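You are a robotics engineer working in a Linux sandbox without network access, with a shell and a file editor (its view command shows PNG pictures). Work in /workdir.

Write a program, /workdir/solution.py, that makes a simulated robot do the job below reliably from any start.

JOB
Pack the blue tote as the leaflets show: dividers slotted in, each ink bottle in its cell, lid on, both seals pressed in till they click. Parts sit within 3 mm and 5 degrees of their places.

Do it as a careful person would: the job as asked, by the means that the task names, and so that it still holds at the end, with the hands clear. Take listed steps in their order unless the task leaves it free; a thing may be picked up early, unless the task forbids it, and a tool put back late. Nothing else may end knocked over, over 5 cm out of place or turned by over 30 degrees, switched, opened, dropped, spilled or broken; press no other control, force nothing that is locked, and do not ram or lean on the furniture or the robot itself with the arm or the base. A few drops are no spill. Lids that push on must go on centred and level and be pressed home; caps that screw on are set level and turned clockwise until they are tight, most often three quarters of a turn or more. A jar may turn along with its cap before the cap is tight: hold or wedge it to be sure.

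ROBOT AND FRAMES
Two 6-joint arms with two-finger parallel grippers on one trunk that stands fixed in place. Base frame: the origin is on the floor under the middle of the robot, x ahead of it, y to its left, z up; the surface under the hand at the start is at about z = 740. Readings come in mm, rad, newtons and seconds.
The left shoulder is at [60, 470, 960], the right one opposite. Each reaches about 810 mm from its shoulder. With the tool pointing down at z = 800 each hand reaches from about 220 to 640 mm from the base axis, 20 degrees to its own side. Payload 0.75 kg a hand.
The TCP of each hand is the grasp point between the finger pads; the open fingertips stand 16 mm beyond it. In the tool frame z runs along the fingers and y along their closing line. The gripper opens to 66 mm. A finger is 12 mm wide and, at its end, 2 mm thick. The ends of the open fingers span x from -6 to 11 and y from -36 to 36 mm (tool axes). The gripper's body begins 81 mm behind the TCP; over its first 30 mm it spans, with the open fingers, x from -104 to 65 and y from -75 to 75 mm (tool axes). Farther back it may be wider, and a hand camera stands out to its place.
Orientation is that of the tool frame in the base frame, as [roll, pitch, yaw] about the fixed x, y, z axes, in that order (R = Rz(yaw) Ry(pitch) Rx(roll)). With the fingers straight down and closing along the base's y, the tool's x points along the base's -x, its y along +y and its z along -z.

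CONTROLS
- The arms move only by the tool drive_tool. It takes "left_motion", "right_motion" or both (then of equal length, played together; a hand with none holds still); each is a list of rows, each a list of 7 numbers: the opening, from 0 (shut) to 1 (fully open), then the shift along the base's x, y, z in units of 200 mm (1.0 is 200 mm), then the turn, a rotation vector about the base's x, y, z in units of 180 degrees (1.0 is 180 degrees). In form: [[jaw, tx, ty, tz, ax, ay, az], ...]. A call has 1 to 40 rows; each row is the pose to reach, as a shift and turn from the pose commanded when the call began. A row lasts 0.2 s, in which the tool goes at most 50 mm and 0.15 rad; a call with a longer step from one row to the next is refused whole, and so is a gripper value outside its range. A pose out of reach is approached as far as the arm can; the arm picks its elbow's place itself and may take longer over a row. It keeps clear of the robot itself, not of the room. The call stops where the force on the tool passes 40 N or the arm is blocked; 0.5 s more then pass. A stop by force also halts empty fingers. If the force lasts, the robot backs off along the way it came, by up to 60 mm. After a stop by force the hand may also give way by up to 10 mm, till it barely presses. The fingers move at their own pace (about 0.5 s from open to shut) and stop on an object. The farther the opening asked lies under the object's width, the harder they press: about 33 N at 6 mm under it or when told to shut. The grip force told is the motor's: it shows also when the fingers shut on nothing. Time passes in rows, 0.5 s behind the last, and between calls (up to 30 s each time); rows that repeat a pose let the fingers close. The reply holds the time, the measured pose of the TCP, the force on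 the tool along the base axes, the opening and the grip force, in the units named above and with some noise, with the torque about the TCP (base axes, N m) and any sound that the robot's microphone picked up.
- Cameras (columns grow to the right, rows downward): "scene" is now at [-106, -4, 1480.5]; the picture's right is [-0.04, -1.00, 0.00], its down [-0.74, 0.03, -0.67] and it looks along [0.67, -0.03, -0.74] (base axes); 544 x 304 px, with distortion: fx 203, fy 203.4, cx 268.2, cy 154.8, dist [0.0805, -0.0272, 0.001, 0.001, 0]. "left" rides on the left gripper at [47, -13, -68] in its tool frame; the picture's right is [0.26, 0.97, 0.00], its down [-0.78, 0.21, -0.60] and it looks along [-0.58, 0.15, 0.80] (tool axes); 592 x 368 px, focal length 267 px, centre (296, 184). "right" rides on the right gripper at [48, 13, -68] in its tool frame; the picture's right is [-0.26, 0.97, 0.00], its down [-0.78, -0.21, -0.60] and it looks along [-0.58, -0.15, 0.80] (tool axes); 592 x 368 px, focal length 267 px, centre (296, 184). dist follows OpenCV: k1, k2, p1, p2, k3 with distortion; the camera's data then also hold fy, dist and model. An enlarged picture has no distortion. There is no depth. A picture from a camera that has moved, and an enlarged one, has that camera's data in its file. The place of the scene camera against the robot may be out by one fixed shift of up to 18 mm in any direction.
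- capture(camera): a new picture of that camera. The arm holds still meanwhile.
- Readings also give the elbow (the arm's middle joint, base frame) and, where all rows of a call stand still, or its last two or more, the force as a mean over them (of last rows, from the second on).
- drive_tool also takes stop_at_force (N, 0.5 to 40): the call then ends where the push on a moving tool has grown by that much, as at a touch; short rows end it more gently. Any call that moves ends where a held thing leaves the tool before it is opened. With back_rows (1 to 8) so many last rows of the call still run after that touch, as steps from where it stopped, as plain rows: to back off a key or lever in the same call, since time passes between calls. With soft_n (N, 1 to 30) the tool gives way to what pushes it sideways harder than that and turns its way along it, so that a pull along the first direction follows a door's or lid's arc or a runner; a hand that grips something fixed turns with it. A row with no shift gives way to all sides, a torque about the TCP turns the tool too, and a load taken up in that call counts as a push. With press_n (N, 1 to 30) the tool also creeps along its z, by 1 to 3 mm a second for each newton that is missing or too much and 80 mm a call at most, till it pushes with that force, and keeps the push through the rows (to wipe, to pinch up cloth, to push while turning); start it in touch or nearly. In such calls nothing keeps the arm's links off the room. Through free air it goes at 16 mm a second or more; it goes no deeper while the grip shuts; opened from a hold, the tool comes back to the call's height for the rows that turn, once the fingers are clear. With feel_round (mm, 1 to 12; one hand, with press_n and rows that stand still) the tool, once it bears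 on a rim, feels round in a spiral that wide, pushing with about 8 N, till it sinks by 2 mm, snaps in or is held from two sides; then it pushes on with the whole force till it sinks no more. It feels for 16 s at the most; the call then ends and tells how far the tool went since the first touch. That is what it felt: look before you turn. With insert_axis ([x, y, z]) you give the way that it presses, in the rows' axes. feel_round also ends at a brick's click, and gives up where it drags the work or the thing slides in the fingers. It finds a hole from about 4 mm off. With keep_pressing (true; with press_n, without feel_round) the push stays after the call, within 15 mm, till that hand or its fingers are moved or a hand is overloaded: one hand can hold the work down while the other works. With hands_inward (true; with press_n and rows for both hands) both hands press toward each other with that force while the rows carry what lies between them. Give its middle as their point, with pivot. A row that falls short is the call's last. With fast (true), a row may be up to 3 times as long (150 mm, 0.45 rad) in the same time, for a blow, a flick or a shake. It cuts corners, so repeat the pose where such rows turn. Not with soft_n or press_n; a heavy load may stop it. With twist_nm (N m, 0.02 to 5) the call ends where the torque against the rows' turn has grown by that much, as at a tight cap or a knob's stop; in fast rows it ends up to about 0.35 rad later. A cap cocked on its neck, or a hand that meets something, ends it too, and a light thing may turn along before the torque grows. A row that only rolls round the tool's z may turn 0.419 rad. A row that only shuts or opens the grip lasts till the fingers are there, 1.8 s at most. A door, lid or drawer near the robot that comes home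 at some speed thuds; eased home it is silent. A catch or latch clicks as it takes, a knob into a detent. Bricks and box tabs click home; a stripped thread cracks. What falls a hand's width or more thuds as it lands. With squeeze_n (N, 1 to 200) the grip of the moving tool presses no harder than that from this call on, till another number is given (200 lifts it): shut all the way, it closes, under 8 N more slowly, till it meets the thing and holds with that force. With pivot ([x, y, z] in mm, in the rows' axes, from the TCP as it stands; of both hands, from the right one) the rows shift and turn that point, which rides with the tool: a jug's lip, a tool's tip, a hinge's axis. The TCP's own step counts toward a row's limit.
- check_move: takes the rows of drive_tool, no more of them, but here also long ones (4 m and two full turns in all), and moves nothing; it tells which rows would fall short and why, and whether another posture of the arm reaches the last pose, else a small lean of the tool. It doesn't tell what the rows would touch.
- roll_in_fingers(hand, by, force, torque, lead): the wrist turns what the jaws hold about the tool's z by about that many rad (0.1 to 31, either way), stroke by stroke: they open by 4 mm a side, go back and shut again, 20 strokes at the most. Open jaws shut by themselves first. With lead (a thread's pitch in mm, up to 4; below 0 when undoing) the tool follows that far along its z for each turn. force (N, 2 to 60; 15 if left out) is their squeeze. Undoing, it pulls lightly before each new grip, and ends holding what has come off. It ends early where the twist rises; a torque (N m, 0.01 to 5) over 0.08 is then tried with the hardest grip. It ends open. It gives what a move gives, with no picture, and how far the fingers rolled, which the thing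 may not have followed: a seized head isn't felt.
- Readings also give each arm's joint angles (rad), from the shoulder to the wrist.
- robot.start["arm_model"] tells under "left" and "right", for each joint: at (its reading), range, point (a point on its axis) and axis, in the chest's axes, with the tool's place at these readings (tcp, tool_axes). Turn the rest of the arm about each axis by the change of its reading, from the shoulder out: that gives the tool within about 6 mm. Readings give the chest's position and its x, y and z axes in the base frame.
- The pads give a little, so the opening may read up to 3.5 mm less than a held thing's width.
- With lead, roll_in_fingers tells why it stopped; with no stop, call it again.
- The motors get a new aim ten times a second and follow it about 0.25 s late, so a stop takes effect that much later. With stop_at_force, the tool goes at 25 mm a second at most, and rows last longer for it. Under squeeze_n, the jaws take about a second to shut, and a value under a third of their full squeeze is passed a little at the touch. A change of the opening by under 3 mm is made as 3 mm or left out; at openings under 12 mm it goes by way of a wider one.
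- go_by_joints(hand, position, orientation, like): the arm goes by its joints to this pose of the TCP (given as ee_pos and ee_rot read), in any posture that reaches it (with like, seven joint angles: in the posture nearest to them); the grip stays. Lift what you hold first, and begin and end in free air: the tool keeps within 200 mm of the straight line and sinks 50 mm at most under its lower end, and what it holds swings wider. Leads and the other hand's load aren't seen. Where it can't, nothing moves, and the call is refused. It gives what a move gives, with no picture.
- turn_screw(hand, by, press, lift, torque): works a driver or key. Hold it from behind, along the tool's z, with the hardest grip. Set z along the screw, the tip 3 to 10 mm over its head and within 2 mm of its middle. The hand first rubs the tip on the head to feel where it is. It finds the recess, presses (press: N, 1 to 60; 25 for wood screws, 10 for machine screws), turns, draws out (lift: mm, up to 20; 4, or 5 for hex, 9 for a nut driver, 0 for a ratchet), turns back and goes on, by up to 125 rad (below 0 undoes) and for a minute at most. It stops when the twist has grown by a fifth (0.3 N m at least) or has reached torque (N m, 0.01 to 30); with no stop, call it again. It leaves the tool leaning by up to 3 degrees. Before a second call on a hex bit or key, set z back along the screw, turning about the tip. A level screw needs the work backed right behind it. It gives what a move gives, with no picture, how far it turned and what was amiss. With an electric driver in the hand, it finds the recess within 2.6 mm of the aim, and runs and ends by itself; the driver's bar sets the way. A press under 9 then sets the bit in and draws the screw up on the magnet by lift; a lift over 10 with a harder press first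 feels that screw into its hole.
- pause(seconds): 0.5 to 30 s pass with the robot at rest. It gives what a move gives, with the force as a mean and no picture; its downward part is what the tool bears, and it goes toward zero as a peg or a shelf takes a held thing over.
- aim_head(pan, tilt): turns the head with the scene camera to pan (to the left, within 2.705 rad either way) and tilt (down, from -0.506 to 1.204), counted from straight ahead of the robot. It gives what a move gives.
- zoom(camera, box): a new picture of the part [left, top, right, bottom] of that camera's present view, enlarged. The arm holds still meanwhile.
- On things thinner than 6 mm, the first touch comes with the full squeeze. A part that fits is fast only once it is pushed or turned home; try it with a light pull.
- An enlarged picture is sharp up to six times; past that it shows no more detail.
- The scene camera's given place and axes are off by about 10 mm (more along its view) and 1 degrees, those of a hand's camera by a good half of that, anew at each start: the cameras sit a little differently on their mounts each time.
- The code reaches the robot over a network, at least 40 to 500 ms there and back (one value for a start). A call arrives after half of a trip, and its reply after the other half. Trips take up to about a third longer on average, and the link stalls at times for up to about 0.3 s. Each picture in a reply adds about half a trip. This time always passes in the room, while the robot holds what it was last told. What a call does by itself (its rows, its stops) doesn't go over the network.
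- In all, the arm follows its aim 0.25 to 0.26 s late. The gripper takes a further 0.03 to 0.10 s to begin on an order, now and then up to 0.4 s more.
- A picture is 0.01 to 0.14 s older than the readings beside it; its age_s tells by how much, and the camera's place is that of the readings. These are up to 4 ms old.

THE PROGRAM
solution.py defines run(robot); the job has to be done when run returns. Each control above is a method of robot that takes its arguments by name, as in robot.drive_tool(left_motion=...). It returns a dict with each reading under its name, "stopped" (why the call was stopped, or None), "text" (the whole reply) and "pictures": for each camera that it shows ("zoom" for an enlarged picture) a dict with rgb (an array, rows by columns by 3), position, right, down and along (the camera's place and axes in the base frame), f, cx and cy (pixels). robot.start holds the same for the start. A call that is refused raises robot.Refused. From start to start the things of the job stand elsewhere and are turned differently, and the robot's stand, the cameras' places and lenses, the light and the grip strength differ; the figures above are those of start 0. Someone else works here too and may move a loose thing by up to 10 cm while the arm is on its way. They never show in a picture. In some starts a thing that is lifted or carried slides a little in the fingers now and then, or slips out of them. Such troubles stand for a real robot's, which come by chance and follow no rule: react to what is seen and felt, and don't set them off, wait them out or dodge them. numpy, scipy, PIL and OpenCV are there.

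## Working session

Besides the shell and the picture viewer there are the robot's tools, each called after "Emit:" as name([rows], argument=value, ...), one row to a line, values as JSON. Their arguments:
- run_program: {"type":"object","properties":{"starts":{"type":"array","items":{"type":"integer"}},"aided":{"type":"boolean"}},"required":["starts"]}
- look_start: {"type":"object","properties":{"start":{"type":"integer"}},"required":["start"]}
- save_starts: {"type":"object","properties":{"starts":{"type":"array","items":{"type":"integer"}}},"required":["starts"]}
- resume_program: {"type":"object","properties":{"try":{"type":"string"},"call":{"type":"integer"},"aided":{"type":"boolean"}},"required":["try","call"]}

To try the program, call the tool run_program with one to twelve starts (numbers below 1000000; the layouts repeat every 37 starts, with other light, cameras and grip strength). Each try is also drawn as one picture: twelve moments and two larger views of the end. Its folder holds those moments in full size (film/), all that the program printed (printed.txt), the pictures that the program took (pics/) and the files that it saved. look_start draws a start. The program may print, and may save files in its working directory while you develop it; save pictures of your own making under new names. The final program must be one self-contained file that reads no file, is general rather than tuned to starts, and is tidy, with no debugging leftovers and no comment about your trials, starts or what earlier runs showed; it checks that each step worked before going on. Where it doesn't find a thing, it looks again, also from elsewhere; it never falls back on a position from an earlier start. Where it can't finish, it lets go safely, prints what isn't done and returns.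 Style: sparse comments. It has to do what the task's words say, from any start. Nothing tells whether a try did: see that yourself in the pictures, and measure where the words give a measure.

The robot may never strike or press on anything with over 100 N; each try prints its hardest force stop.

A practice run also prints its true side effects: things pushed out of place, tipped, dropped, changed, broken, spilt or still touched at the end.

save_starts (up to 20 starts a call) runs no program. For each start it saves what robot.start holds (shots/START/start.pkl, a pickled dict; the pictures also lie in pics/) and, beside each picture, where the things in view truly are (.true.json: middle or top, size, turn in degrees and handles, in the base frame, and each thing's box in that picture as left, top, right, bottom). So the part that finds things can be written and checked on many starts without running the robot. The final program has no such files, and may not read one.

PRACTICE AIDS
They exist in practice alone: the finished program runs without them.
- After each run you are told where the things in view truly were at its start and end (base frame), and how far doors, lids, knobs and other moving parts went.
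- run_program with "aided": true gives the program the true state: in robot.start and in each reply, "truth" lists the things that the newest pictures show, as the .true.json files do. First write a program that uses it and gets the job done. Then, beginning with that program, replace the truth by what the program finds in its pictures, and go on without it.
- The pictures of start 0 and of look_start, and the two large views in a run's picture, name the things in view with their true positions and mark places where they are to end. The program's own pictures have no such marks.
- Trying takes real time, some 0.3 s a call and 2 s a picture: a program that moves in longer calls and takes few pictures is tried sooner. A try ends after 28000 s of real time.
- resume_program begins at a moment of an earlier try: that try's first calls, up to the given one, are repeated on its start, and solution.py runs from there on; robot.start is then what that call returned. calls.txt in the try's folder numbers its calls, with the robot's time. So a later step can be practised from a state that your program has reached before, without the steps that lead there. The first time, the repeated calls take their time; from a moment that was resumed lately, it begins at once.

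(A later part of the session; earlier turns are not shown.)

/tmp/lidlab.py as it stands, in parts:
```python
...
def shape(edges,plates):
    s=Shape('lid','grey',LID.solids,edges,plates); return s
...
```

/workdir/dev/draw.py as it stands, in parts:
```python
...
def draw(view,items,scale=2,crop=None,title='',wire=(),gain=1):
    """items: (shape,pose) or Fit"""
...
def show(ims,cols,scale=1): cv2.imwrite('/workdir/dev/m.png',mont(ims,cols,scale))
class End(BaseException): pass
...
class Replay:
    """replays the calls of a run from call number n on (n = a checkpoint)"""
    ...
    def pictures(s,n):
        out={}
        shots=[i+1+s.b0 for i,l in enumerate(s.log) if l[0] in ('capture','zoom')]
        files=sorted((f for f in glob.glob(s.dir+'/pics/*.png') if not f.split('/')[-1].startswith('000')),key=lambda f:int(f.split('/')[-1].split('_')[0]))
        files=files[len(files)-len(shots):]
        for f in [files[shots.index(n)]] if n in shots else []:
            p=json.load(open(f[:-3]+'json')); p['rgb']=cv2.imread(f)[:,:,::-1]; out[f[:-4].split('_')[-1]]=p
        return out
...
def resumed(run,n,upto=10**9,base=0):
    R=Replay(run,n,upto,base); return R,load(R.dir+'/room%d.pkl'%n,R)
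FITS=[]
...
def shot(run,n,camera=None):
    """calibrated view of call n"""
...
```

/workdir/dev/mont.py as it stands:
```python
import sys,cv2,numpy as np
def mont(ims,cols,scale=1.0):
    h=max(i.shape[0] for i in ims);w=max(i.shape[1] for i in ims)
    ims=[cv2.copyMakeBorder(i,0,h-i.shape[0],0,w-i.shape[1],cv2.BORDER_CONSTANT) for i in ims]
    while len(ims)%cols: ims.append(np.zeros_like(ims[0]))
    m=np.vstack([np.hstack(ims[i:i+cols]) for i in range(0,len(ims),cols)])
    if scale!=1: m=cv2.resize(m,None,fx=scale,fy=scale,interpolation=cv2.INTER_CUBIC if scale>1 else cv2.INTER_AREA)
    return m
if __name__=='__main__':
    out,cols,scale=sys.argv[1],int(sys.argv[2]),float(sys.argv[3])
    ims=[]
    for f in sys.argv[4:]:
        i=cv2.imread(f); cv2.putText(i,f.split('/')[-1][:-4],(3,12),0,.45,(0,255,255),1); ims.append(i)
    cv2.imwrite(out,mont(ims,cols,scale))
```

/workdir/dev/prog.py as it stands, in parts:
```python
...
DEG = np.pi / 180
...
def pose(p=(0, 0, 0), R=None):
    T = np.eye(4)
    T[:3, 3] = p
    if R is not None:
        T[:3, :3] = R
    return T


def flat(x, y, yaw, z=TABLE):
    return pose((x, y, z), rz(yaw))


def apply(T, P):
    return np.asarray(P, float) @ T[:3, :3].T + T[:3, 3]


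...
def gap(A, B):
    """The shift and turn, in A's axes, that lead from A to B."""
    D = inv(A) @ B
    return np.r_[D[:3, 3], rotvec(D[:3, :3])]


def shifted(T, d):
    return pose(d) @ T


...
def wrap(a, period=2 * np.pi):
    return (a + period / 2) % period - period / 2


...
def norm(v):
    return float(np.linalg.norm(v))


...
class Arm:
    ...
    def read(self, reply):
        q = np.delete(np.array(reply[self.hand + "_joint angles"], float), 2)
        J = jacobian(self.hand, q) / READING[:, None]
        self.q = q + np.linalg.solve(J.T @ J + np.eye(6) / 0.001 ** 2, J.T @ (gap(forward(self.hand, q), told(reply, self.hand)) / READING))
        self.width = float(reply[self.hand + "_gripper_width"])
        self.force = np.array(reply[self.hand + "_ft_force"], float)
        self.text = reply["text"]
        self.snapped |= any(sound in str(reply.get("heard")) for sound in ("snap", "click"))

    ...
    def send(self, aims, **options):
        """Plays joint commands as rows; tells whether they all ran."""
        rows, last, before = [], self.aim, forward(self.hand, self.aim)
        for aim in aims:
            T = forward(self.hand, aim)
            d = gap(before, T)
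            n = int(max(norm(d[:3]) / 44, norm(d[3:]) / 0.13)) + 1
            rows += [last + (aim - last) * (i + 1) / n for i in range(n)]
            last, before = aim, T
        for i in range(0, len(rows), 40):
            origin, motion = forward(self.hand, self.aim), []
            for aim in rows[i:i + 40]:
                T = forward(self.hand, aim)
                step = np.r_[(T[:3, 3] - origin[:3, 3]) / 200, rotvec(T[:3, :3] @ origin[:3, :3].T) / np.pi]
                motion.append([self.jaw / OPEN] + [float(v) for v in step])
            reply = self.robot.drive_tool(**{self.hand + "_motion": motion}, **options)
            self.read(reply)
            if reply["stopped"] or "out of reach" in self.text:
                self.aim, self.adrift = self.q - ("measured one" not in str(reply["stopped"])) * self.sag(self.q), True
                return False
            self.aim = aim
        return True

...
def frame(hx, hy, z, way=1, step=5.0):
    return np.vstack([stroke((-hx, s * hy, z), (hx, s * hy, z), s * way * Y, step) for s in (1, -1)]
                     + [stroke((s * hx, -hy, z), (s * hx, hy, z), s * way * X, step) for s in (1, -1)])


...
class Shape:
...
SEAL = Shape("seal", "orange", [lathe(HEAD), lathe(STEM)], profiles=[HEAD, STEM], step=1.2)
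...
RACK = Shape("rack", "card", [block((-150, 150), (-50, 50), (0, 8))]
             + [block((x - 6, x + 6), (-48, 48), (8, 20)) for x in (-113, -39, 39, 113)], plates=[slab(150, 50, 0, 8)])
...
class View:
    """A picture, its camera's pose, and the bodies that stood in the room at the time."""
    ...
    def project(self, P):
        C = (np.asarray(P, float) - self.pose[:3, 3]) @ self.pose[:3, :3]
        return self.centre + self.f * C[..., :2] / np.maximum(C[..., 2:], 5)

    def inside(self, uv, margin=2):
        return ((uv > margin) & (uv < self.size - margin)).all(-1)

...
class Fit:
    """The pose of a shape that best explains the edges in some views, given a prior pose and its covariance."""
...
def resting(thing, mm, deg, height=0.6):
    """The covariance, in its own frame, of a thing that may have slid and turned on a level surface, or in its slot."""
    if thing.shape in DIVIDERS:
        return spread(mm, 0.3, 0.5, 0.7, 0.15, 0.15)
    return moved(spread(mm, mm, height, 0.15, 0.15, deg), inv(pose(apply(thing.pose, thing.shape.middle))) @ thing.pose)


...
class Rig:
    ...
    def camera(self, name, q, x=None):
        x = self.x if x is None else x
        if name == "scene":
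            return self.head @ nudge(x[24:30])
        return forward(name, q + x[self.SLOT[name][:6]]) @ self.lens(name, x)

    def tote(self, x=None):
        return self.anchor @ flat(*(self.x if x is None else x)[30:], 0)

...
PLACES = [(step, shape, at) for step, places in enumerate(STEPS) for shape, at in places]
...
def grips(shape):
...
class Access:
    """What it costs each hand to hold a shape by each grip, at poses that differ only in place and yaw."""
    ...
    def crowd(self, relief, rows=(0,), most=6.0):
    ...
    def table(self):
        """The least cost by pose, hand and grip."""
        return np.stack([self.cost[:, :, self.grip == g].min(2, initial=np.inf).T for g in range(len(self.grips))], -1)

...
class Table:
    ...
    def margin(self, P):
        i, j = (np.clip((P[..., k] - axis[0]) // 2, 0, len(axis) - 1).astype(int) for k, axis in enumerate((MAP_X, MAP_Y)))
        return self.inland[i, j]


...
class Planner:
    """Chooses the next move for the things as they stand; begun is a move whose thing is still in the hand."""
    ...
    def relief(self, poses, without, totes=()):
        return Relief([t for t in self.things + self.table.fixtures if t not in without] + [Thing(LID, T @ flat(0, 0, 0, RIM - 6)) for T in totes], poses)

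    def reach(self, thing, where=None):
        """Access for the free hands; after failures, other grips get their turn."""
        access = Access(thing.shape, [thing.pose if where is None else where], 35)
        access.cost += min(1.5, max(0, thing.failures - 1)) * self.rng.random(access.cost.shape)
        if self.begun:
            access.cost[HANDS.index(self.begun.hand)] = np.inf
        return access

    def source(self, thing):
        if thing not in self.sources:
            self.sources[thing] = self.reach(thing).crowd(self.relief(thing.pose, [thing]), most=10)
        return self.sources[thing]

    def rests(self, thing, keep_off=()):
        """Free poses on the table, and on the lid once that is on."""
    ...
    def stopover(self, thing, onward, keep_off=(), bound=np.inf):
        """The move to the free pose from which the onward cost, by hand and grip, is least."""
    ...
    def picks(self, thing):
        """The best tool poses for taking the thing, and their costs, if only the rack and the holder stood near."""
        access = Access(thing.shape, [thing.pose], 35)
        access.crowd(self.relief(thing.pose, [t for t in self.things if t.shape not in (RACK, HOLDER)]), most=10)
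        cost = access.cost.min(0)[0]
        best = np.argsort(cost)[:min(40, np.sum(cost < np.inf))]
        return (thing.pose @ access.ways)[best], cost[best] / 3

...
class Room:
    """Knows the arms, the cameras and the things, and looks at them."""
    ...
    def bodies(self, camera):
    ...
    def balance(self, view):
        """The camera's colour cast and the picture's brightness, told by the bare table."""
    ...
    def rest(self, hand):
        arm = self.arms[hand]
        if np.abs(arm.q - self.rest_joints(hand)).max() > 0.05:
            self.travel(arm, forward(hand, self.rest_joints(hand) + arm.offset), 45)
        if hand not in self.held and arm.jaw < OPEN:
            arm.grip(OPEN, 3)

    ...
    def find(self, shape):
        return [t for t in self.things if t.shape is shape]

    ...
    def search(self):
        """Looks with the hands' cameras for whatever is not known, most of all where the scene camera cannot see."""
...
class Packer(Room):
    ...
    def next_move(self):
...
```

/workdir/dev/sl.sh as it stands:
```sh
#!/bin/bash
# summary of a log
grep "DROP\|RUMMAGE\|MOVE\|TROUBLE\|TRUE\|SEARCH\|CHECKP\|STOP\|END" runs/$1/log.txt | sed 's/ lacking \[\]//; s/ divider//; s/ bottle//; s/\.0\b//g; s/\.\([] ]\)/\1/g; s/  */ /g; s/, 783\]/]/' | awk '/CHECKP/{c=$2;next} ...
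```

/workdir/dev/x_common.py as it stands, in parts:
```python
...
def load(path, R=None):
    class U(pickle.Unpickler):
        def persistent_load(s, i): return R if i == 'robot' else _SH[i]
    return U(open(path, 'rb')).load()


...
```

View /workdir/dev/m.png

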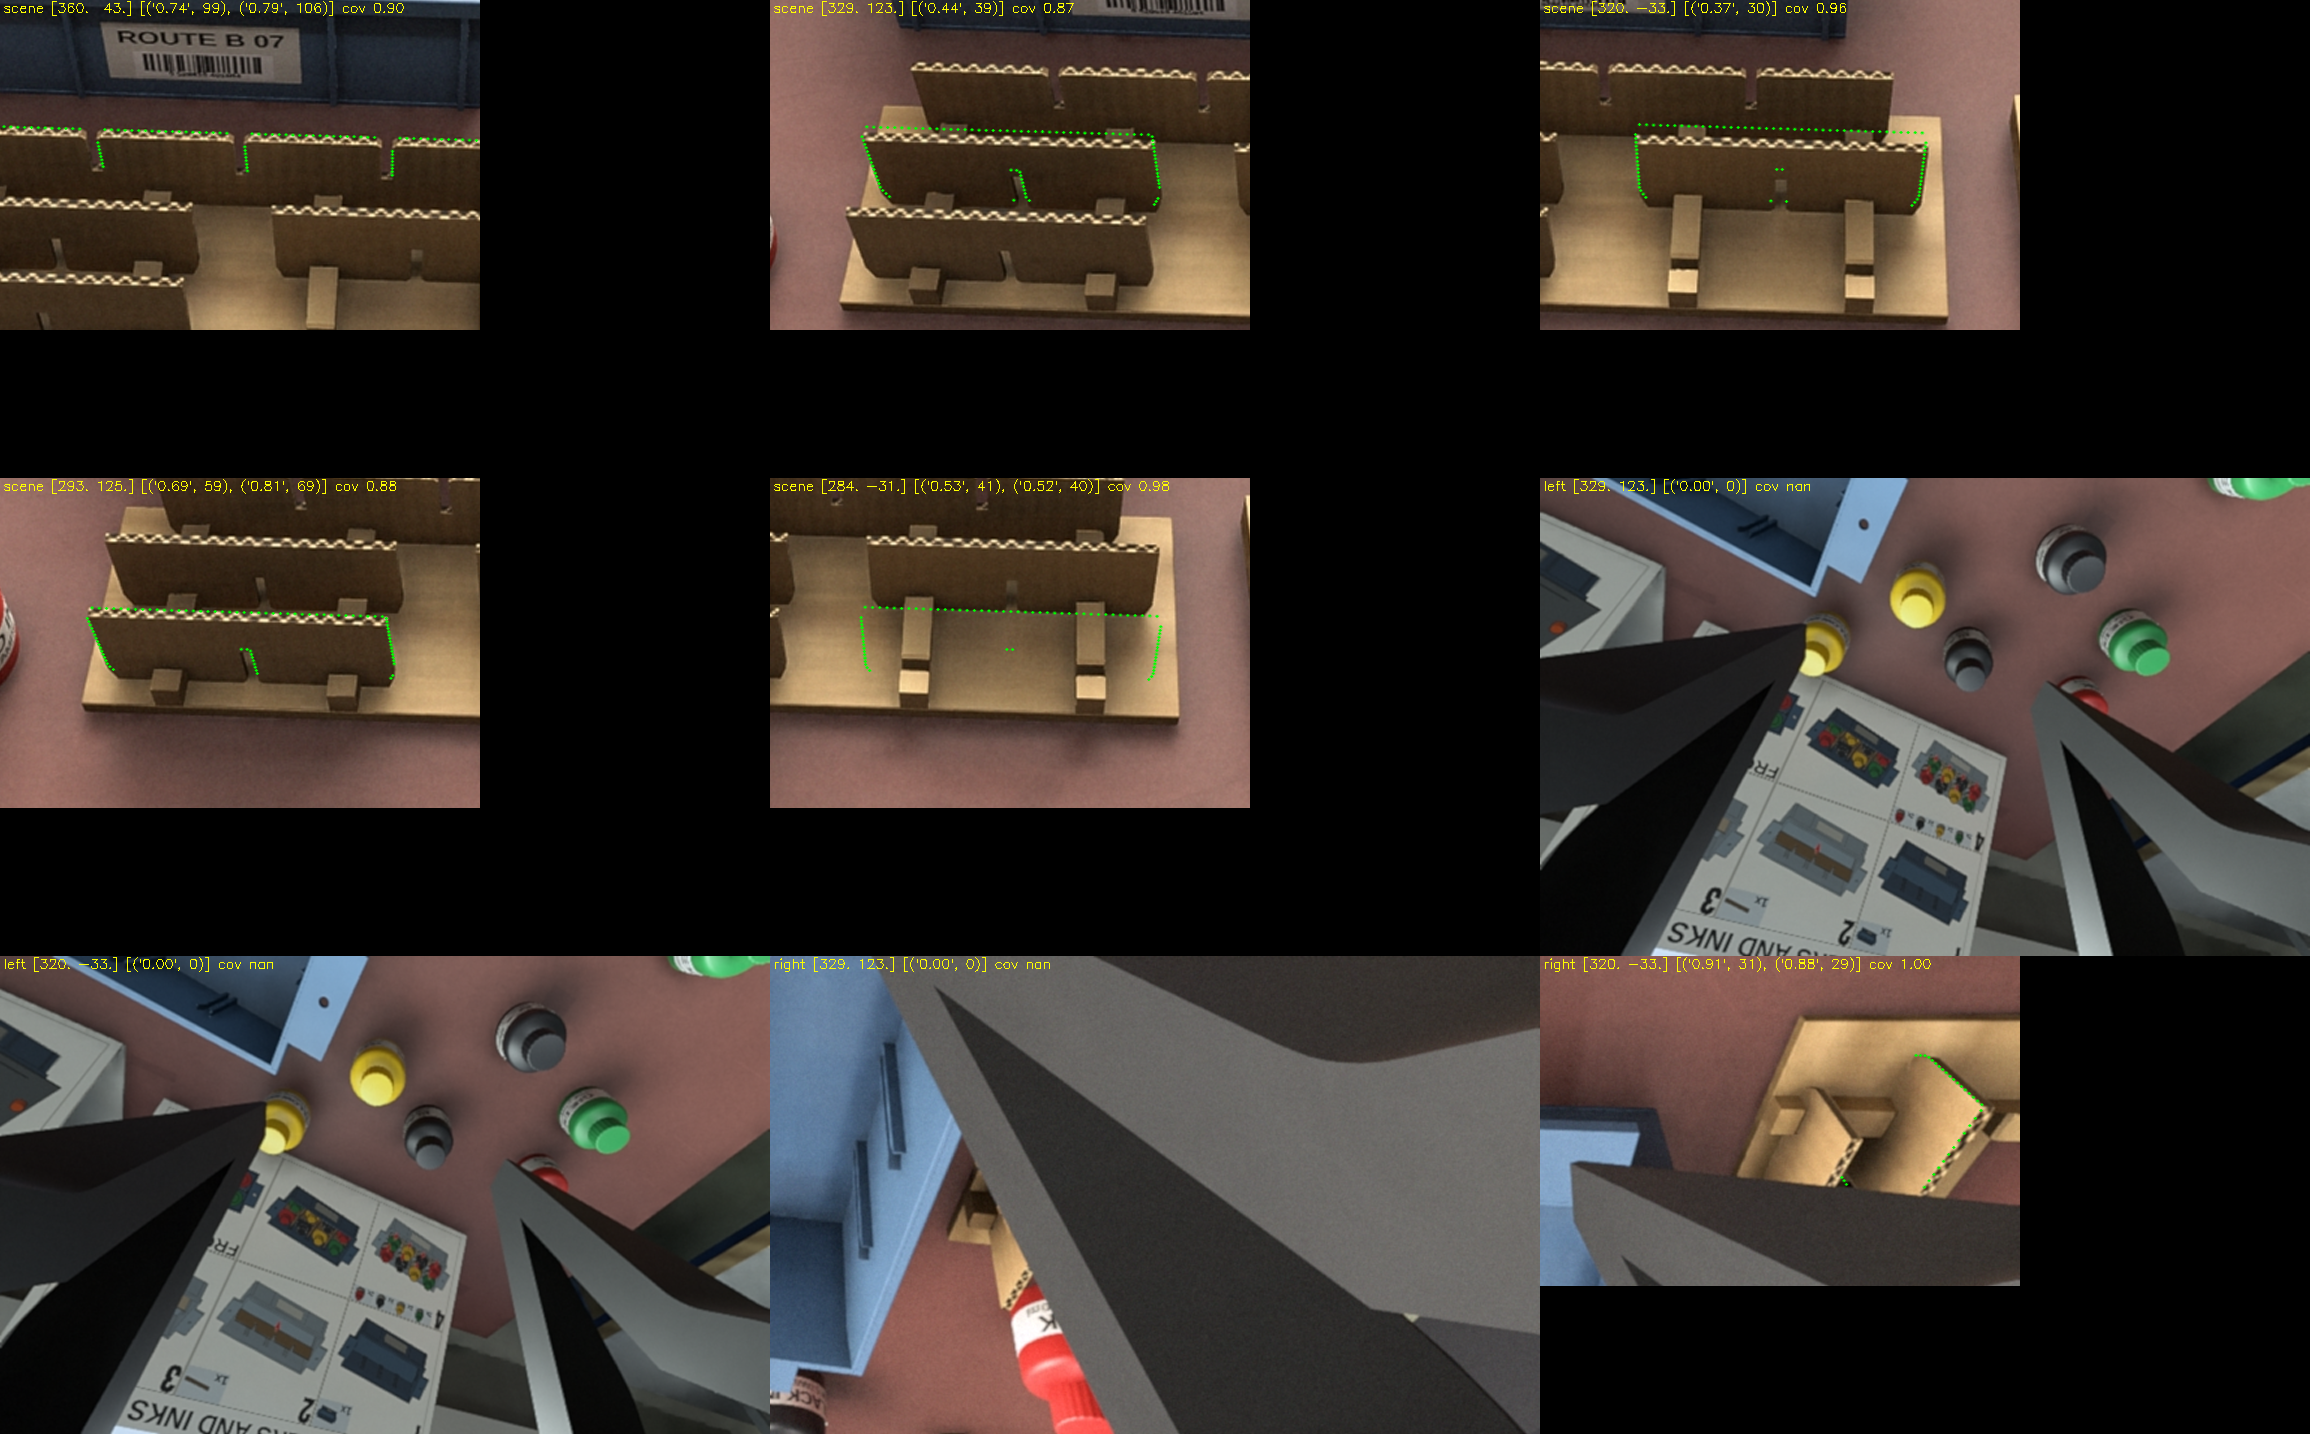

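```bash
cd /workdir; for d in runs/03[5-9]_* runs/040_*; do echo -n "$(basename $d | cut -c1-3,10-) "; grep -m1 -E "fit[0-9]+ rack" $d/log.txt | sed 's/.*rack//; s/sd.*//' | tr -d '\n'; grep -m1 "^SEARCH" $d/log.txt | cut -c1-70 | tr -d '\n'; echo; done | sed 's/ divider//g; s/  */ /g' | awk '{print}' | column -c 200 | head -50
```

```text
bash: column: command not found
```

```bash
cd /workdir; cat > /tmp/t10.py <<'E'
exec(open('/workdir/dev/draw.py').read())
R,room=resumed('040_start447',43)
ex=Room.examine; ims=[]
def examine(s,shape,guesses,view,mm,deg):
    n=len(FITS); r=ex(s,shape,guesses,view,mm,deg)
    if shape is RACK:
        print([(g.pose[:2,3].round(1),'%.2f'%g.share,g.count) for g in FITS[n:]],[x[0] for x in r])
        f=FITS[-1]
        ims.append(draw(view,[f],2.2))
        raise End()
    return r
Room.examine=examine
try: room.next_move()
except End as e: print('end',e)
show(ims,1)
E
python /tmp/t10.py
```

```text
[(array([324.2,  45.3]), '0.65', 99), (array([324.3,  45.3]), '0.65', 99), (array([324.2,  45.3]), '0.65', 99), (array([324.3,  45.3]), '0.66', 100), (array([324.2,  45.3]), '0.65', 99), (array([324.3,  45.3]), '0.65', 99)] [np.float32(1.5983006), np.float32(1.6048962), np.float32(1.5982962)]
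end 
```

View /workdir/dev/m.png

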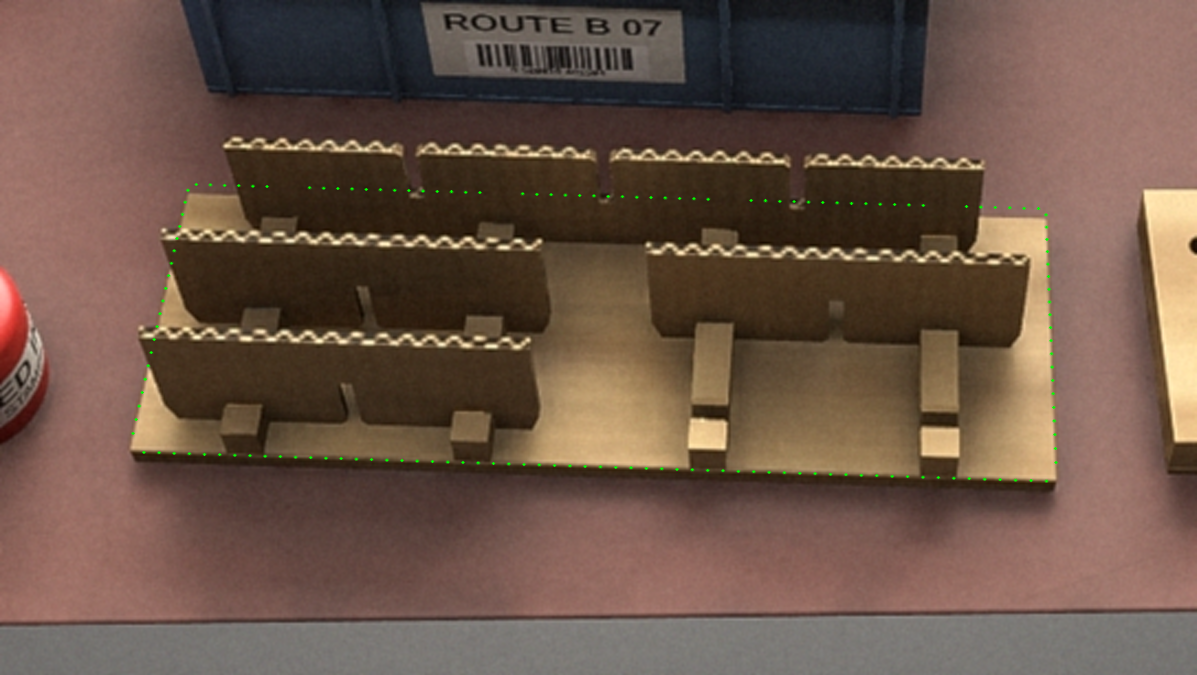

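```bash
cd /workdir; cat > /tmp/t11.py <<'E'
exec(open('/workdir/dev/draw.py').read())
import sys
variant=sys.argv[1]
if variant=='1': RACK.lines=frame(150,50,8)
if variant=='2':
    RACK.lines=frame(150,50,8); P=RACK.plates; RACK.plates=P[P[:,2]<1]
class Stop(BaseException): pass
res=[]
for d in sorted(glob.glob('/workdir/runs/03[789]_*')+glob.glob('/workdir/runs/040_*')):
    run=os.path.basename(d)
    n=min(int(f.split('room')[-1][:-4]) for f in glob.glob(d+'/room*.pkl'))
    R,room=resumed(run,n); room.trims={}
    tr=[l[2]['truth'] for l in R.log[:n] if l[2].get('truth')]
    long=[o for t in tr for o in t if 'long' in o['name']]; tote=[o for t in tr for o in t if 'blue tote' in o['name']]
    # all scene zooms of the first survey
    views=[]
    for k in range(n+1,n+40):
        l=R.log[k-1]
        if l[0] not in ('zoom','capture'): break
        if l[1]['camera']=='scene':
            v=View(list(R.pictures(k).values())[0],'scene'); v.pose=room.rig.camera('scene',None); v.bodies=room.bodies('scene'); room.balance(v); views.append(v)
    bias=room.tote.pose[:2,3]-np.array(tote[-1]['centre'][:2]); o=long[-1]; yaw=wrap(o['yaw']*DEG+np.pi/2,np.pi)-np.pi/2
    T=flat(*(np.array(o['centre'][:2])+bias),yaw)@pose((0,-36,0))
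    ok=[v for v in views if v.inside(v.project(apply(T,RACK.corners))).all()]
    v=max(ok,key=lambda v:v.f)
    errs=[]
    for dx in (-8,0,8):
        f=room.examine(RACK,[shifted(T,dx*X)],v,11,4)
        errs.append((gap(T,f[0][1].pose)[1],FITS[-1].share) if f else (np.nan,FITS[-1].share))
    res.append(errs); FITS.clear()
    if np.abs(np.array(errs)[:,0]).max()>2.5 or np.isnan(errs).any(): print(run,np.array(errs).ravel())
res=np.array(res); print(len(res),'rms',np.sqrt(np.nanmean(res[...,0]**2)),'mean',np.nanmean(res[...,0]),'share',np.percentile(res[...,1],[0,10,50]))
E
for v in 0 1; do (python /tmp/t11.py $v > /tmp/o$v.txt 2>&1 &) ; done; sleep 100; python /tmp/t11.py 2 > /tmp/o2.txt 2>&1; tail -n 20 /tmp/o0.txt /tmp/o1.txt /tmp/o2.txt
```

```text
==> /tmp/o0.txt <==
037_start405 [0.48 0.68 0.48 0.68 4.61 0.65]
038_start399 [4.19 0.7  4.2  0.69 4.25 0.7 ]
038_start403 [0.58 0.72 0.58 0.72 4.75 0.66]
038_start407 [3.75 0.67 3.75 0.67 3.76 0.67]
038_start408 [-0.02  0.74  4.17  0.69  4.19  0.69]
038_start411 [5.41 0.67 5.41 0.67 5.42 0.67]
038_start414 [-11.99   0.82   0.29   0.72   0.29   0.72]
038_start416 [1.4  0.69 1.4  0.69 5.27 0.65]
038_start422 [4.14 0.67 4.14 0.66 4.15 0.66]
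039_start427 [5.06 0.65 5.07 0.65 4.97 0.62]
039_start431 [-0.09  0.7   4.06  0.66  4.07  0.66]
039_start433 [-8.35  0.82  0.47  0.69  0.47  0.69]
039_start435 [-13.24   0.81   0.08   0.72   0.08   0.72]
040_start442 [4.43 0.62 4.44 0.63 4.44 0.63]
040_start447 [4.4  0.65 4.4  0.65 4.4  0.65]
040_start452 [3.43 0.63 3.44 0.62 3.45 0.63]
040_start454 [-10.93   0.74   4.94   0.68   4.94   0.68]
040_start463 [5.64 0.65 5.65 0.63 5.65 0.63]
040_start465 [0.36 0.73 4.23 0.64 0.36 0.73]
44 rms 3.687172770770166 mean 1.381508633706711 share [0.62 0.65 0.71]

==> /tmp/o1.txt <==
037_start395 [-8.19  0.78  1.33  0.69  1.35  0.69]
039_start433 [-8.51  0.7   0.17  0.68  0.17  0.68]
44 rms 1.2253233006293307 mean 0.1357361938376817 share [0.67 0.68 0.7 ]

==> /tmp/o2.txt <==
44 rms 0.6702781356650439 mean 0.25826665703115437 share [0.74 0.76 0.78]
```

```bash
cd /workdir; cat > /tmp/t12.py <<'E'
exec(open('/workdir/dev/draw.py').read())
import re
R2=Shape("rack","card",RACK.solids,[frame(150,50,8)],[RACK.plates[RACK.plates[:,2]<1]])
res=[]
for d in sorted(glob.glob('/workdir/runs/040_*')+glob.glob('/workdir/runs/039_*'))[int(sys.argv[1])::2]:
    run=os.path.basename(d); txt=open(d+'/log.txt').read()
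    R=Replay(run)
    for m in list(re.finditer(r'CHECKPOINT (\d+) [^\n]*\n((?:(?!CHECKPOINT).*\n)*?)MOVE (\w+) (long|short)',txt)):
        n=int(m.group(1)); nxt=re.search(r'CHECKPOINT (\d+)',txt[m.end():])
        if not nxt: continue
        after=load(d+'/room%s.pkl'%nxt.group(1),R); rack=after.find(RACK)
        if not rack: continue
        rack=rack[0]; hand=m.group(3)
        before=load(d+'/room%d.pkl'%n,R)
        things=before.things if before.table and len(before.things)>3 else after.things
        ks=[k for k in range(n+1,int(nxt.group(1))) if R.log[k-1][0]=='capture' and R.log[k-1][1]['camera']==hand and R.log[k-2][0]=='drive_tool']
        g=[k for k in range(n+1,int(nxt.group(1))) if R.log[k-1][0]=='drive_tool' and R.log[k-1][2][hand+'_gripper_width']<30]
        for k in [k for k in ks if g and k<g[0]][-2:]:
            v,room=shot(run,k); room.things=things; room.arms[hand].width=66; v.bodies=room.bodies(hand); room.balance(v)
            me=[t for t in things if t.shape is RACK][0]; row=[]
            for sh in (RACK,R2):
                for dx in (0,4):
                    f=Fit(sh,shifted(rack.pose,dx*X),resting(rack,2.5,1.5),[v],me); row+=[f.share,f.count,norm(gap(rack.pose,f.pose)[:2])]
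            res.append(row); FITS.clear()
            if row[6]<0.72 or row[8]>2 or row[11]>2: print(run,k,np.array(row))
res=np.array(res); print(len(res)); print(np.percentile(res,[0,10,50,90,100],axis=0))
E
(python /tmp/t12.py 0 > /tmp/o0.txt 2>&1 &); python /tmp/t12.py 1 > /tmp/o1.txt 2>&1; sleep 15; tail -n 20 /tmp/o0.txt /tmp/o1.txt
```

```text
==> /tmp/o0.txt <==
039_start437 130 [ 1.   16.    2.5   1.   16.    2.28  1.   16.    2.5   1.   16.    2.28]
040_start447 365 [ 0.69 34.    0.22  0.69 34.    0.11  0.69 34.    0.22  0.69 34.    0.11]
040_start447 390 [ 0.69 29.    1.3   0.69 29.    1.38  0.69 29.    1.3   0.69 29.    1.38]
94
[[  0.69  14.     0.01   0.69  14.     0.     0.69  14.     0.01   0.69  14.     0.  ]
 [  0.84  40.3    0.04   0.83  39.3    0.05   0.84  41.3    0.05   0.84  41.     0.05]
 [  0.92  59.     0.27   0.93  58.     0.25   0.92  66.     0.3    0.92  66.     0.28]
 [  1.   105.     1.25   1.   105.     1.31   1.   110.8    1.16   1.   110.8    1.16]
 [  1.   118.     2.5    1.   115.     2.28   1.   168.     2.5    1.   168.     2.28]]

==> /tmp/o1.txt <==
039_start427 138 [ 1.   12.    0.11  0.33 16.    3.95  1.   12.    0.11  0.33 16.    3.95]
040_start452 78 [ 0.86 44.    2.91  0.88 45.    2.95  0.86 44.    2.91  0.88 45.    2.95]
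79
[[  0.74  12.     0.01   0.33  16.     0.02   0.74  12.     0.01   0.33  16.     0.02]
 [  0.83  42.     0.03   0.83  42.     0.06   0.83  42.     0.03   0.83  42.     0.07]
 [  0.91  63.     0.28   0.91  64.     0.39   0.91  70.     0.28   0.91  70.     0.39]
 [  0.99 105.     0.9    0.99 104.2    0.94   0.99 111.     0.9    0.99 108.2    0.94]
 [  1.   114.     2.91   1.   114.     3.95   1.   167.     2.91   1.   167.     3.95]]
```

```bash
cd /workdir; cat > /tmp/t13.py <<'E'
exec(open('/workdir/dev/draw.py').read())
for n in (125,380,905,1011,1109):
    R,room=resumed('040_start454',n)
    print(n,'tote',room.tote.pose[:2,3],'far',room.table.fixtures[1].shape.corners[:,0].min())
    P=Planner(room.things,room.table)
    for t in room.find(SEAL):
        if t.place is None:
            print('  seal',apply(t.pose,SEAL.middle),t.pose[:3,2],'free',P.reach(t).table().min(2)[0],'picks',P.picks(t)[1][:2],'source',P.source(t).table().min(2)[0], 'margin',room.table.margin(t.pose[:3,3]))
t=[t for t in room.find(SEAL) if t.place is None][0]
print(P.reach(t).table()[0])
print([(g.width,g.cost,g.final) for g in grips(SEAL)])
E
python /tmp/t13.py
```

```text
125 tote [ 518.03 -146.23] far 748.0
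  seal [ 626.07 -391.87  748.96] [ 0.03 -1.   -0.  ] free [ inf 0.83] picks [0.38 0.39] source [ inf 1.13] margin 120.33011
  seal [ 670.29 -140.29  748.75] [ 0.11  0.99 -0.  ] free [inf 3.3] picks [2.28] source [inf inf] margin 78.31003
380 tote [ 516.68 -146.71] far 748.0
  seal [ 626.07 -391.87  748.96] [ 0.03 -1.   -0.  ] free [ inf 0.83] picks [0.38 0.39] source [ inf 1.13] margin 120.33011
  seal [ 670.29 -140.29  748.75] [ 0.11  0.99 -0.  ] free [inf 3.3] picks [2.28] source [inf inf] margin 78.31003
905 tote [478.53  40.78] far 748.0
  seal [ 626.07 -391.87  748.96] [ 0.03 -1.   -0.  ] free [ inf 0.83] picks [0.38 0.39] source [ inf 1.13] margin 120.33011
  seal [ 670.29 -140.29  748.75] [ 0.11  0.99 -0.  ] free [inf 3.3] picks [2.28] source [ inf 6.83] margin 78.31003
1011 tote [478.97  40.39] far 748.0
  seal [ 670.29 -140.29  748.75] [ 0.11  0.99 -0.  ] free [inf 3.3] picks [2.28] source [ inf 6.83] margin 78.31003
1109 tote [ 530. -200.] far 748.0
  seal [ 670.29 -140.29  748.75] [ 0.11  0.99 -0.  ] free [inf 3.3] picks [2.28] source [inf inf] margin 78.31003
[[ inf  inf  inf  inf  inf  inf  inf  inf  inf  inf  inf  inf  inf  inf  inf  inf  inf  inf  inf  inf  inf  inf  inf  inf  inf  inf  inf  inf  inf  inf  inf  inf]
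 [ inf  inf  inf  inf  inf  inf  inf  inf  inf  inf  inf  inf  inf  inf  inf  inf  inf  inf  inf  inf  inf  inf 3.83 3.86  inf  inf  inf  inf  inf 5.43  inf 3.3 ]]
[(18, 0.1111111111111111, True), (18, 0.1111111111111111, True), (18, 0.027777777777777776, True), (18, 0.027777777777777776, True), (18, 0.0, True), (18, 0.0, True), (18, 0.05444444444444444, True), (18, 0.05444444444444444, True), (18, 0.25, True), (18, 0.25, True), (18, 1.0, True), (18, 1.0, True), (18, 2.25, True), (18, 2.25, True), (18, 1, False), (18, 1, False), (18, 1, False), (18, 1, False), (18, 1, False), (18, 1, False), (18, 1, False), (18, 1, False), (32, 2, False), (32, 2, False), (21, 5, False), (21, 5, False), (21, 5, False), (21, 5, False), (21, 5, False), (21, 5, False), (21, 5, False), (21, 5, False)]
```

```bash
cd /workdir; cat > /tmp/t13.py <<'E'
exec(open('/workdir/dev/draw.py').read())
import time
R,room=resumed('040_start454',1011)
P=Planner(room.things,room.table)
t=[t for t in room.find(SEAL) if t.place is None][0]
print(P.now,P.source(t).table()[0,1])
k=P.now[0]; relief=P.relief(P.tote.pose@np.array([PLACES[k][2]]),[])
target=Access(SEAL,[P.tote.pose@PLACES[k][2]],35,True).crowd(relief); print(target.table()[0])
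poses=P.rests(t); rest=Access(SEAL,poses,35); T=rest.table(); src=P.source(t).table()
a=(T+src).min((1,2)); b=(T+target.table()).min((1,2)); print(len(poses),(a<99).sum(),(b<99).sum(),((a+b)<99).sum(),np.sort(a+b)[:10])
for on in (target.table(),np.minimum(target.table(),8)):
    t0=time.time(); m=P.stopover(t,on); print(m and (m.cost,m.goal[:3,3],m.goal[:3,2]),time.time()-t0)
E
python /tmp/t13.py
```

```text
[13] [ inf  inf  inf  inf  inf  inf  inf  inf  inf  inf  inf  inf  inf  inf  inf  inf  inf  inf  inf  inf  inf  inf  inf  inf  inf  inf  inf  inf  inf 6.83  inf  inf]
[[ inf  inf  inf  inf  inf  inf  inf  inf  inf  inf 2.03  inf  inf  inf  inf  inf  inf  inf  inf  inf  inf  inf  inf  inf  inf  inf  inf  inf  inf  inf  inf  inf]
 [ inf  inf  inf  inf  inf  inf  inf  inf  inf  inf  inf  inf  inf  inf  inf  inf  inf  inf  inf  inf  inf  inf  inf  inf  inf  inf  inf  inf  inf  inf  inf  inf]]
1584 584 467 3 [12.14 12.31 12.33   inf   inf   inf   inf   inf   inf   inf]
None 0.13410282135009766
(np.float64(23.69944462125836), array([ 479.44, -304.44,  749.  ]), array([ 0.71, -0.71,  0.  ])) 0.5256829261779785
```

```bash
cd /workdir; dev/sl.sh 040_start475 | cut -c1-150 | tail -42; grep -n -B6 -A3 "hand was stopped" runs/040_start475/log.txt | cut -c1-220; echo; dev/sl.sh 040_start446 | cut -c1-150 | tail -22
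```

```text
227 MOVE right short [368 96]->[ 560 -203] place 1 cost 2.7 tilt 9,8 cpu 2 => [-1 0 0] tilt 0 yaw 0 tote [560, -197] -90
277 MOVE right short [404 97]->[ 560 -140] place 2 cost 3.7 tilt 18,17 cpu 1 => [-0 -1.1 0 ] tilt 0 yaw -1 tote [560, -197] -89
335 MOVE right seal [ 480 -168]->[ 374 -479] place None cost 6.8 tilt 29,30 cpu 4 => [4.2 4.8 0 ] tilt 91 yaw -37 tote [560, -197] -89
369 MOVE right tote [ 559 -204]->[550 20] place None cost 0.5 tilt 17,17 cpu 4 => [-2 7 0] tilt 0 yaw 0 tote [548, 27] -90
405 MOVE left black [578 383]->[518 53] place 9 cost 0.6 tilt 24,23 cpu 1 => [ 0 0.5 -0.3] tilt 0 yaw 15 tote [548, 27] -90
448 MOVE left red [619 291]->[518 118] place 11 cost 1.1 tilt 17,16 cpu 2 => [-1.5 -1.5 -0.3] tilt 0 yaw -17 tote [548, 27] -90
497 MOVE left yellow [406 352]->[583 53] place 6 cost 1.7 tilt 31,30 cpu 1 => [ 0 -1.5 -0.3] tilt 0 yaw 8 tote [548, 27] -90
549 MOVE left green [455 446]->[583 117] place 4 cost 1.8 tilt 30,30 cpu 1 => [-0.5 -0.5 -0.3] tilt 0 yaw -17 tote [548, 27] -90
604 MOVE left black [700 355]->[582 -11] place 8 cost 2.2 tilt 40,39 cpu 1
604  STOP 622 stopped in row 8 (left hand): the held thing left the tool; the commanded pose is now the measured one
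604 TROUBLE the arm was stopped
628 MOVE left black [705 340]->[582 -11] place 8 cost 2.2 tilt 40,39 cpu 5 => [-0 -1.5 -0.3] tilt 0 yaw 27 tote [548, 27] -90
694 MOVE left yellow [676 210]->[517 -11] place 7 cost 3.1 tilt 31,30 cpu 1 => [-1 -1.5 -0.3] tilt 0 yaw 21 tote [548, 27] -90
749 MOVE left green [524 235]->[450 280] place None cost 4.7 tilt 0,0 cpu 2 => [-5 5 -0.3] tilt 0 yaw -37 tote [548, 27] -90
784 MOVE left tote [550 21]->[560 180] place None cost 0.2 tilt 17,18 cpu 1 => [-1 12 0] tilt 0 yaw 0 tote [559, 192] -96
821 MOVE left green [450 280]->[518 94] place 5 cost 0.5 tilt 17,16 cpu 1 => [ 0.5 0.6 -0.3] tilt 0 yaw -39 tote [559, 192] -96
876 MOVE left red [395 227]->[583 86] place 10 cost 0.9 tilt 31,30 cpu 2 => [-0.8 1.2 -0.3] tilt 0 yaw -5 tote [559, 192] -96
925 TROUBLE audit green True
925 TROUBLE audit yellow True
925 TROUBLE audit yellow True
925 TROUBLE audit red True
925 TROUBLE audit black True
925 MOVE left red [543 283]->[543 286] place 11 cost 0.6 tilt 0,0 cpu 3
925  STOP 942 stopped in row 7 (left hand): the held thing left the tool; the commanded pose is now the measured one
925 TROUBLE the hand was stopped
948 MOVE left yellow [601 211]->[599 213] place 6 cost 0.6 tilt 23,23 cpu 4 => [-0.3 -1.4 -0.3] tilt 0 yaw -8 tote [559, 192] -96
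999 MOVE left black [593 147]->[591 150] place 8 cost 0.8 tilt 23,23 cpu 1 => [-0.9 0.9 -0.3] tilt 0 yaw 11 tote [559, 192] -96
1056 MOVE left red [543 282]->[543 286] place 11 cost 1.1 tilt 0,0 cpu 1 => [-0.3 -0.3 -0.3] tilt 0 yaw -14 tote [559, 192] -96
1111 MOVE left yellow [528 154]->[527 158] place 7 cost 1.2 tilt 9,8 cpu 1 => [-0.6 0.3 -0.3] tilt 0 yaw 22 tote [559, 192] -96
1174 MOVE left green [609 275]->[607 278] place 4 cost 1.8 tilt 16,17 cpu 1 => [-0.6 0.3 -0.3] tilt 0 yaw -4 tote [559, 192] -96
1229 MOVE left tote [563 186]->[ 550 -120] place None cost 5.5 tilt 35,36 cpu 5 => [-2 6 0] tilt 0 yaw 0 tote [548, -114] -90
1267 TROUBLE audit green True
1267 TROUBLE audit green True
1267 TROUBLE audit red True
1267 MOVE right red [ 580 -219]->[ 580 -217] place 10 cost 1.5 tilt 24,24 cpu 3 => [ 0.5 0.5 -0.3] tilt 0 yaw -4 tote [548, -114] -90
1325 MOVE right green [ 515 -218]->[ 514 -216] place 5 cost 1.7 tilt 17,16 cpu 1 => [ 0.5 -0.5 -0.3] tilt 0 yaw 21 tote [548, -114] -90
1391 MOVE right green [585 -25]->[583 -24] place 4 cost 4.2 tilt 39,39 cpu 1 => [-0.5 -1.5 -0.3] tilt 0 yaw -5 tote [548, -114] -90
1453 MOVE right lid [ 540 -450]->[ 548 -120] place 12 cost 0.9 tilt 26,26 cpu 3 => [0 0 0] tilt 0 yaw -1 tote [548, -114] -90
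1503 MOVE right seal [ 375 -481]->[ 545 -267] place 14 cost 2 tilt 30,59 cpu 1 => [-0 1 0] tilt 0 yaw 24 tote [549, -113] -90
1557 MOVE right lid [ 549 -119]->[ 550 -180] place None cost 0.9 tilt 26,26 cpu 1 => [-0 -1 0] tilt 0 yaw 0 tote [548, -173] -89
1588 MOVE right seal [ 383 -288]->[549 -33] place 13 cost 2.4 tilt 30,59 cpu 1 => [0 0 0] tilt 0 yaw -2 tote [549, -172] -90
1588 END 0 2555.8 cpu 148.543062829
541-MOVE left red bottle [543. 283.]->[543. 286.] place 11 cost 0.6 tilt 0,0 cpu 3 lacking []
542-   fit309 red bo l n[79] s0.77 d[ 0.4  0.4  0.6 -0.   0.  -0.1] sd[0.1 0.1 0.2 0.1 0.1 3. ]
543-   fit310 red bo l n[79] s0.88 d[-0.3  0.2  0.1 -0.  -0.   0. ] sd[0.1 0.1 0.3 0.1 0.1 2. ]
544-   grip 38.9 true[-96.6 -33.3  40. ] tilt0
545-   grip 28.8 
546-  STOP 942 stopped in row 7 (left hand): the held thing left the tool; the commanded pose is now the measured one
547:TROUBLE the hand was stopped
548-   grip 49.9 true[-96.6 -33.3  40. ] tilt0
549-   withdraw true[-96.6 -33.3  40. ] tilt0
550-   withdraw true[-96.6 -33.3  40. ] tilt0


42 MOVE left tote [539 50]->[530 80] place None cost 0.5 tilt 17,18 cpu 14 => [ 2 -2 -0] tilt 0 yaw 0 tote [532, 78] -99
91 MOVE left long [422 56]->[530 78] place 0 cost 2 tilt 8,8 cpu 1 => [0.8 1.1 0 ] tilt 0 yaw 0 tote [534, 77] -99
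177 MOVE left short [357 143]->[542 141] place 2 cost 0.6 tilt 8,8 cpu 2 => [0.8 0.1 0 ] tilt 0 yaw 0 tote [536, 76] -99
231 MOVE left short [394 139]->[534 76] place 1 cost 1.3 tilt 9,8 cpu 2 => [ 0.2 -1 0 ] tilt 0 yaw 0 tote [536, 76] -99
290 MOVE left short [378 -16]->[525 13] place 3 cost 3.4 tilt 17,17 cpu 2 => [0.2 0 0 ] tilt 0 yaw 0 tote [537, 77] -99
348 MOVE right tote [535 77]->[530 60] place None cost 0.7 tilt 26,26 cpu 2 => [-1 1 0] tilt 0 yaw 0 tote [529, 61] -98
377 MOVE left black [524 504]->[500 97] place 9 cost 0.2 tilt 17,16 cpu 1 => [-1 -1.9 -0.3] tilt 0 yaw 3 tote [529, 61] -98
429 MOVE left yellow [657 276]->[564 88] place 6 cost 0.5 tilt 31,30 cpu 2 => [-0.1 -0.4 -0.3] tilt 0 yaw 40 tote [529, 61] -98
476 MOVE left red [507 341]->[509 161] place 11 cost 0.5 tilt 17,16 cpu 1 => [-1.1 0.1 -0.3] tilt 0 yaw -42 tote [529, 61] -98
530 MOVE left yellow [420 431]->[491 34] place 7 cost 0.8 tilt 30,30 cpu 1 => [ 1.1 0.5 -0.3] tilt 0 yaw -34 tote [529, 61] -98
582 MOVE left green [560 259]->[573 152] place 4 cost 0.8 tilt 31,30 cpu 1 => [-0.1 0.6 -0.3] tilt 0 yaw -12 tote [529, 61] -98
628 MOVE left black [337 276]->[555 25] place 8 cost 1.3 tilt 30,30 cpu 1 => [-0.9 0.6 -0.3] tilt 0 yaw 24 tote [529, 61] -98
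682 MOVE left red [604 394]->[547 -39] place 10 cost 2.1 tilt 40,39 cpu 1 => [ 1 0.9 -0.3] tilt 0 yaw -3 tote [529, 61] -98
735 MOVE left green [660 179]->[482 -30] place 5 cost 2.9 tilt 31,30 cpu 1 => [-0 0.4 -0.3] tilt 0 yaw -42 tote [529, 61] -98
789 MOVE right lid [ 501 -340]->[ 495 -355] place None cost 7.4 tilt 0,0 cpu 3 => [0 0 0] tilt 0 yaw -37 tote [529, 61] -98
819 MOVE right lid [ 496 -356]->[528 61] place 12 cost 3.4 tilt 44,45 cpu 3 => [-0 0 0] tilt 0 yaw 0 tote [528, 61] -98
875 MOVE left seal [272 77]->[546 206] place 13 cost 1.5 tilt 30,59 cpu 1 => [-0.3 1 0 ] tilt 0 yaw 37 tote [530, 60] -99
930 MOVE right seal [ 557 -165]->[ 552 -215] place None cost 9.1 tilt 9,10 cpu 1 => [ 3 -2 0] tilt 91 yaw 3 tote [530, 60] -99
962 MOVE right seal [ 555 -218]->[508 -86] place 14 cost 2 tilt 38,51 cpu 1 => [0.3 1.6 0 ] tilt 0 yaw -34 tote [531, 60] -98
962 END 0 1889.7 cpu 83.220004534
```

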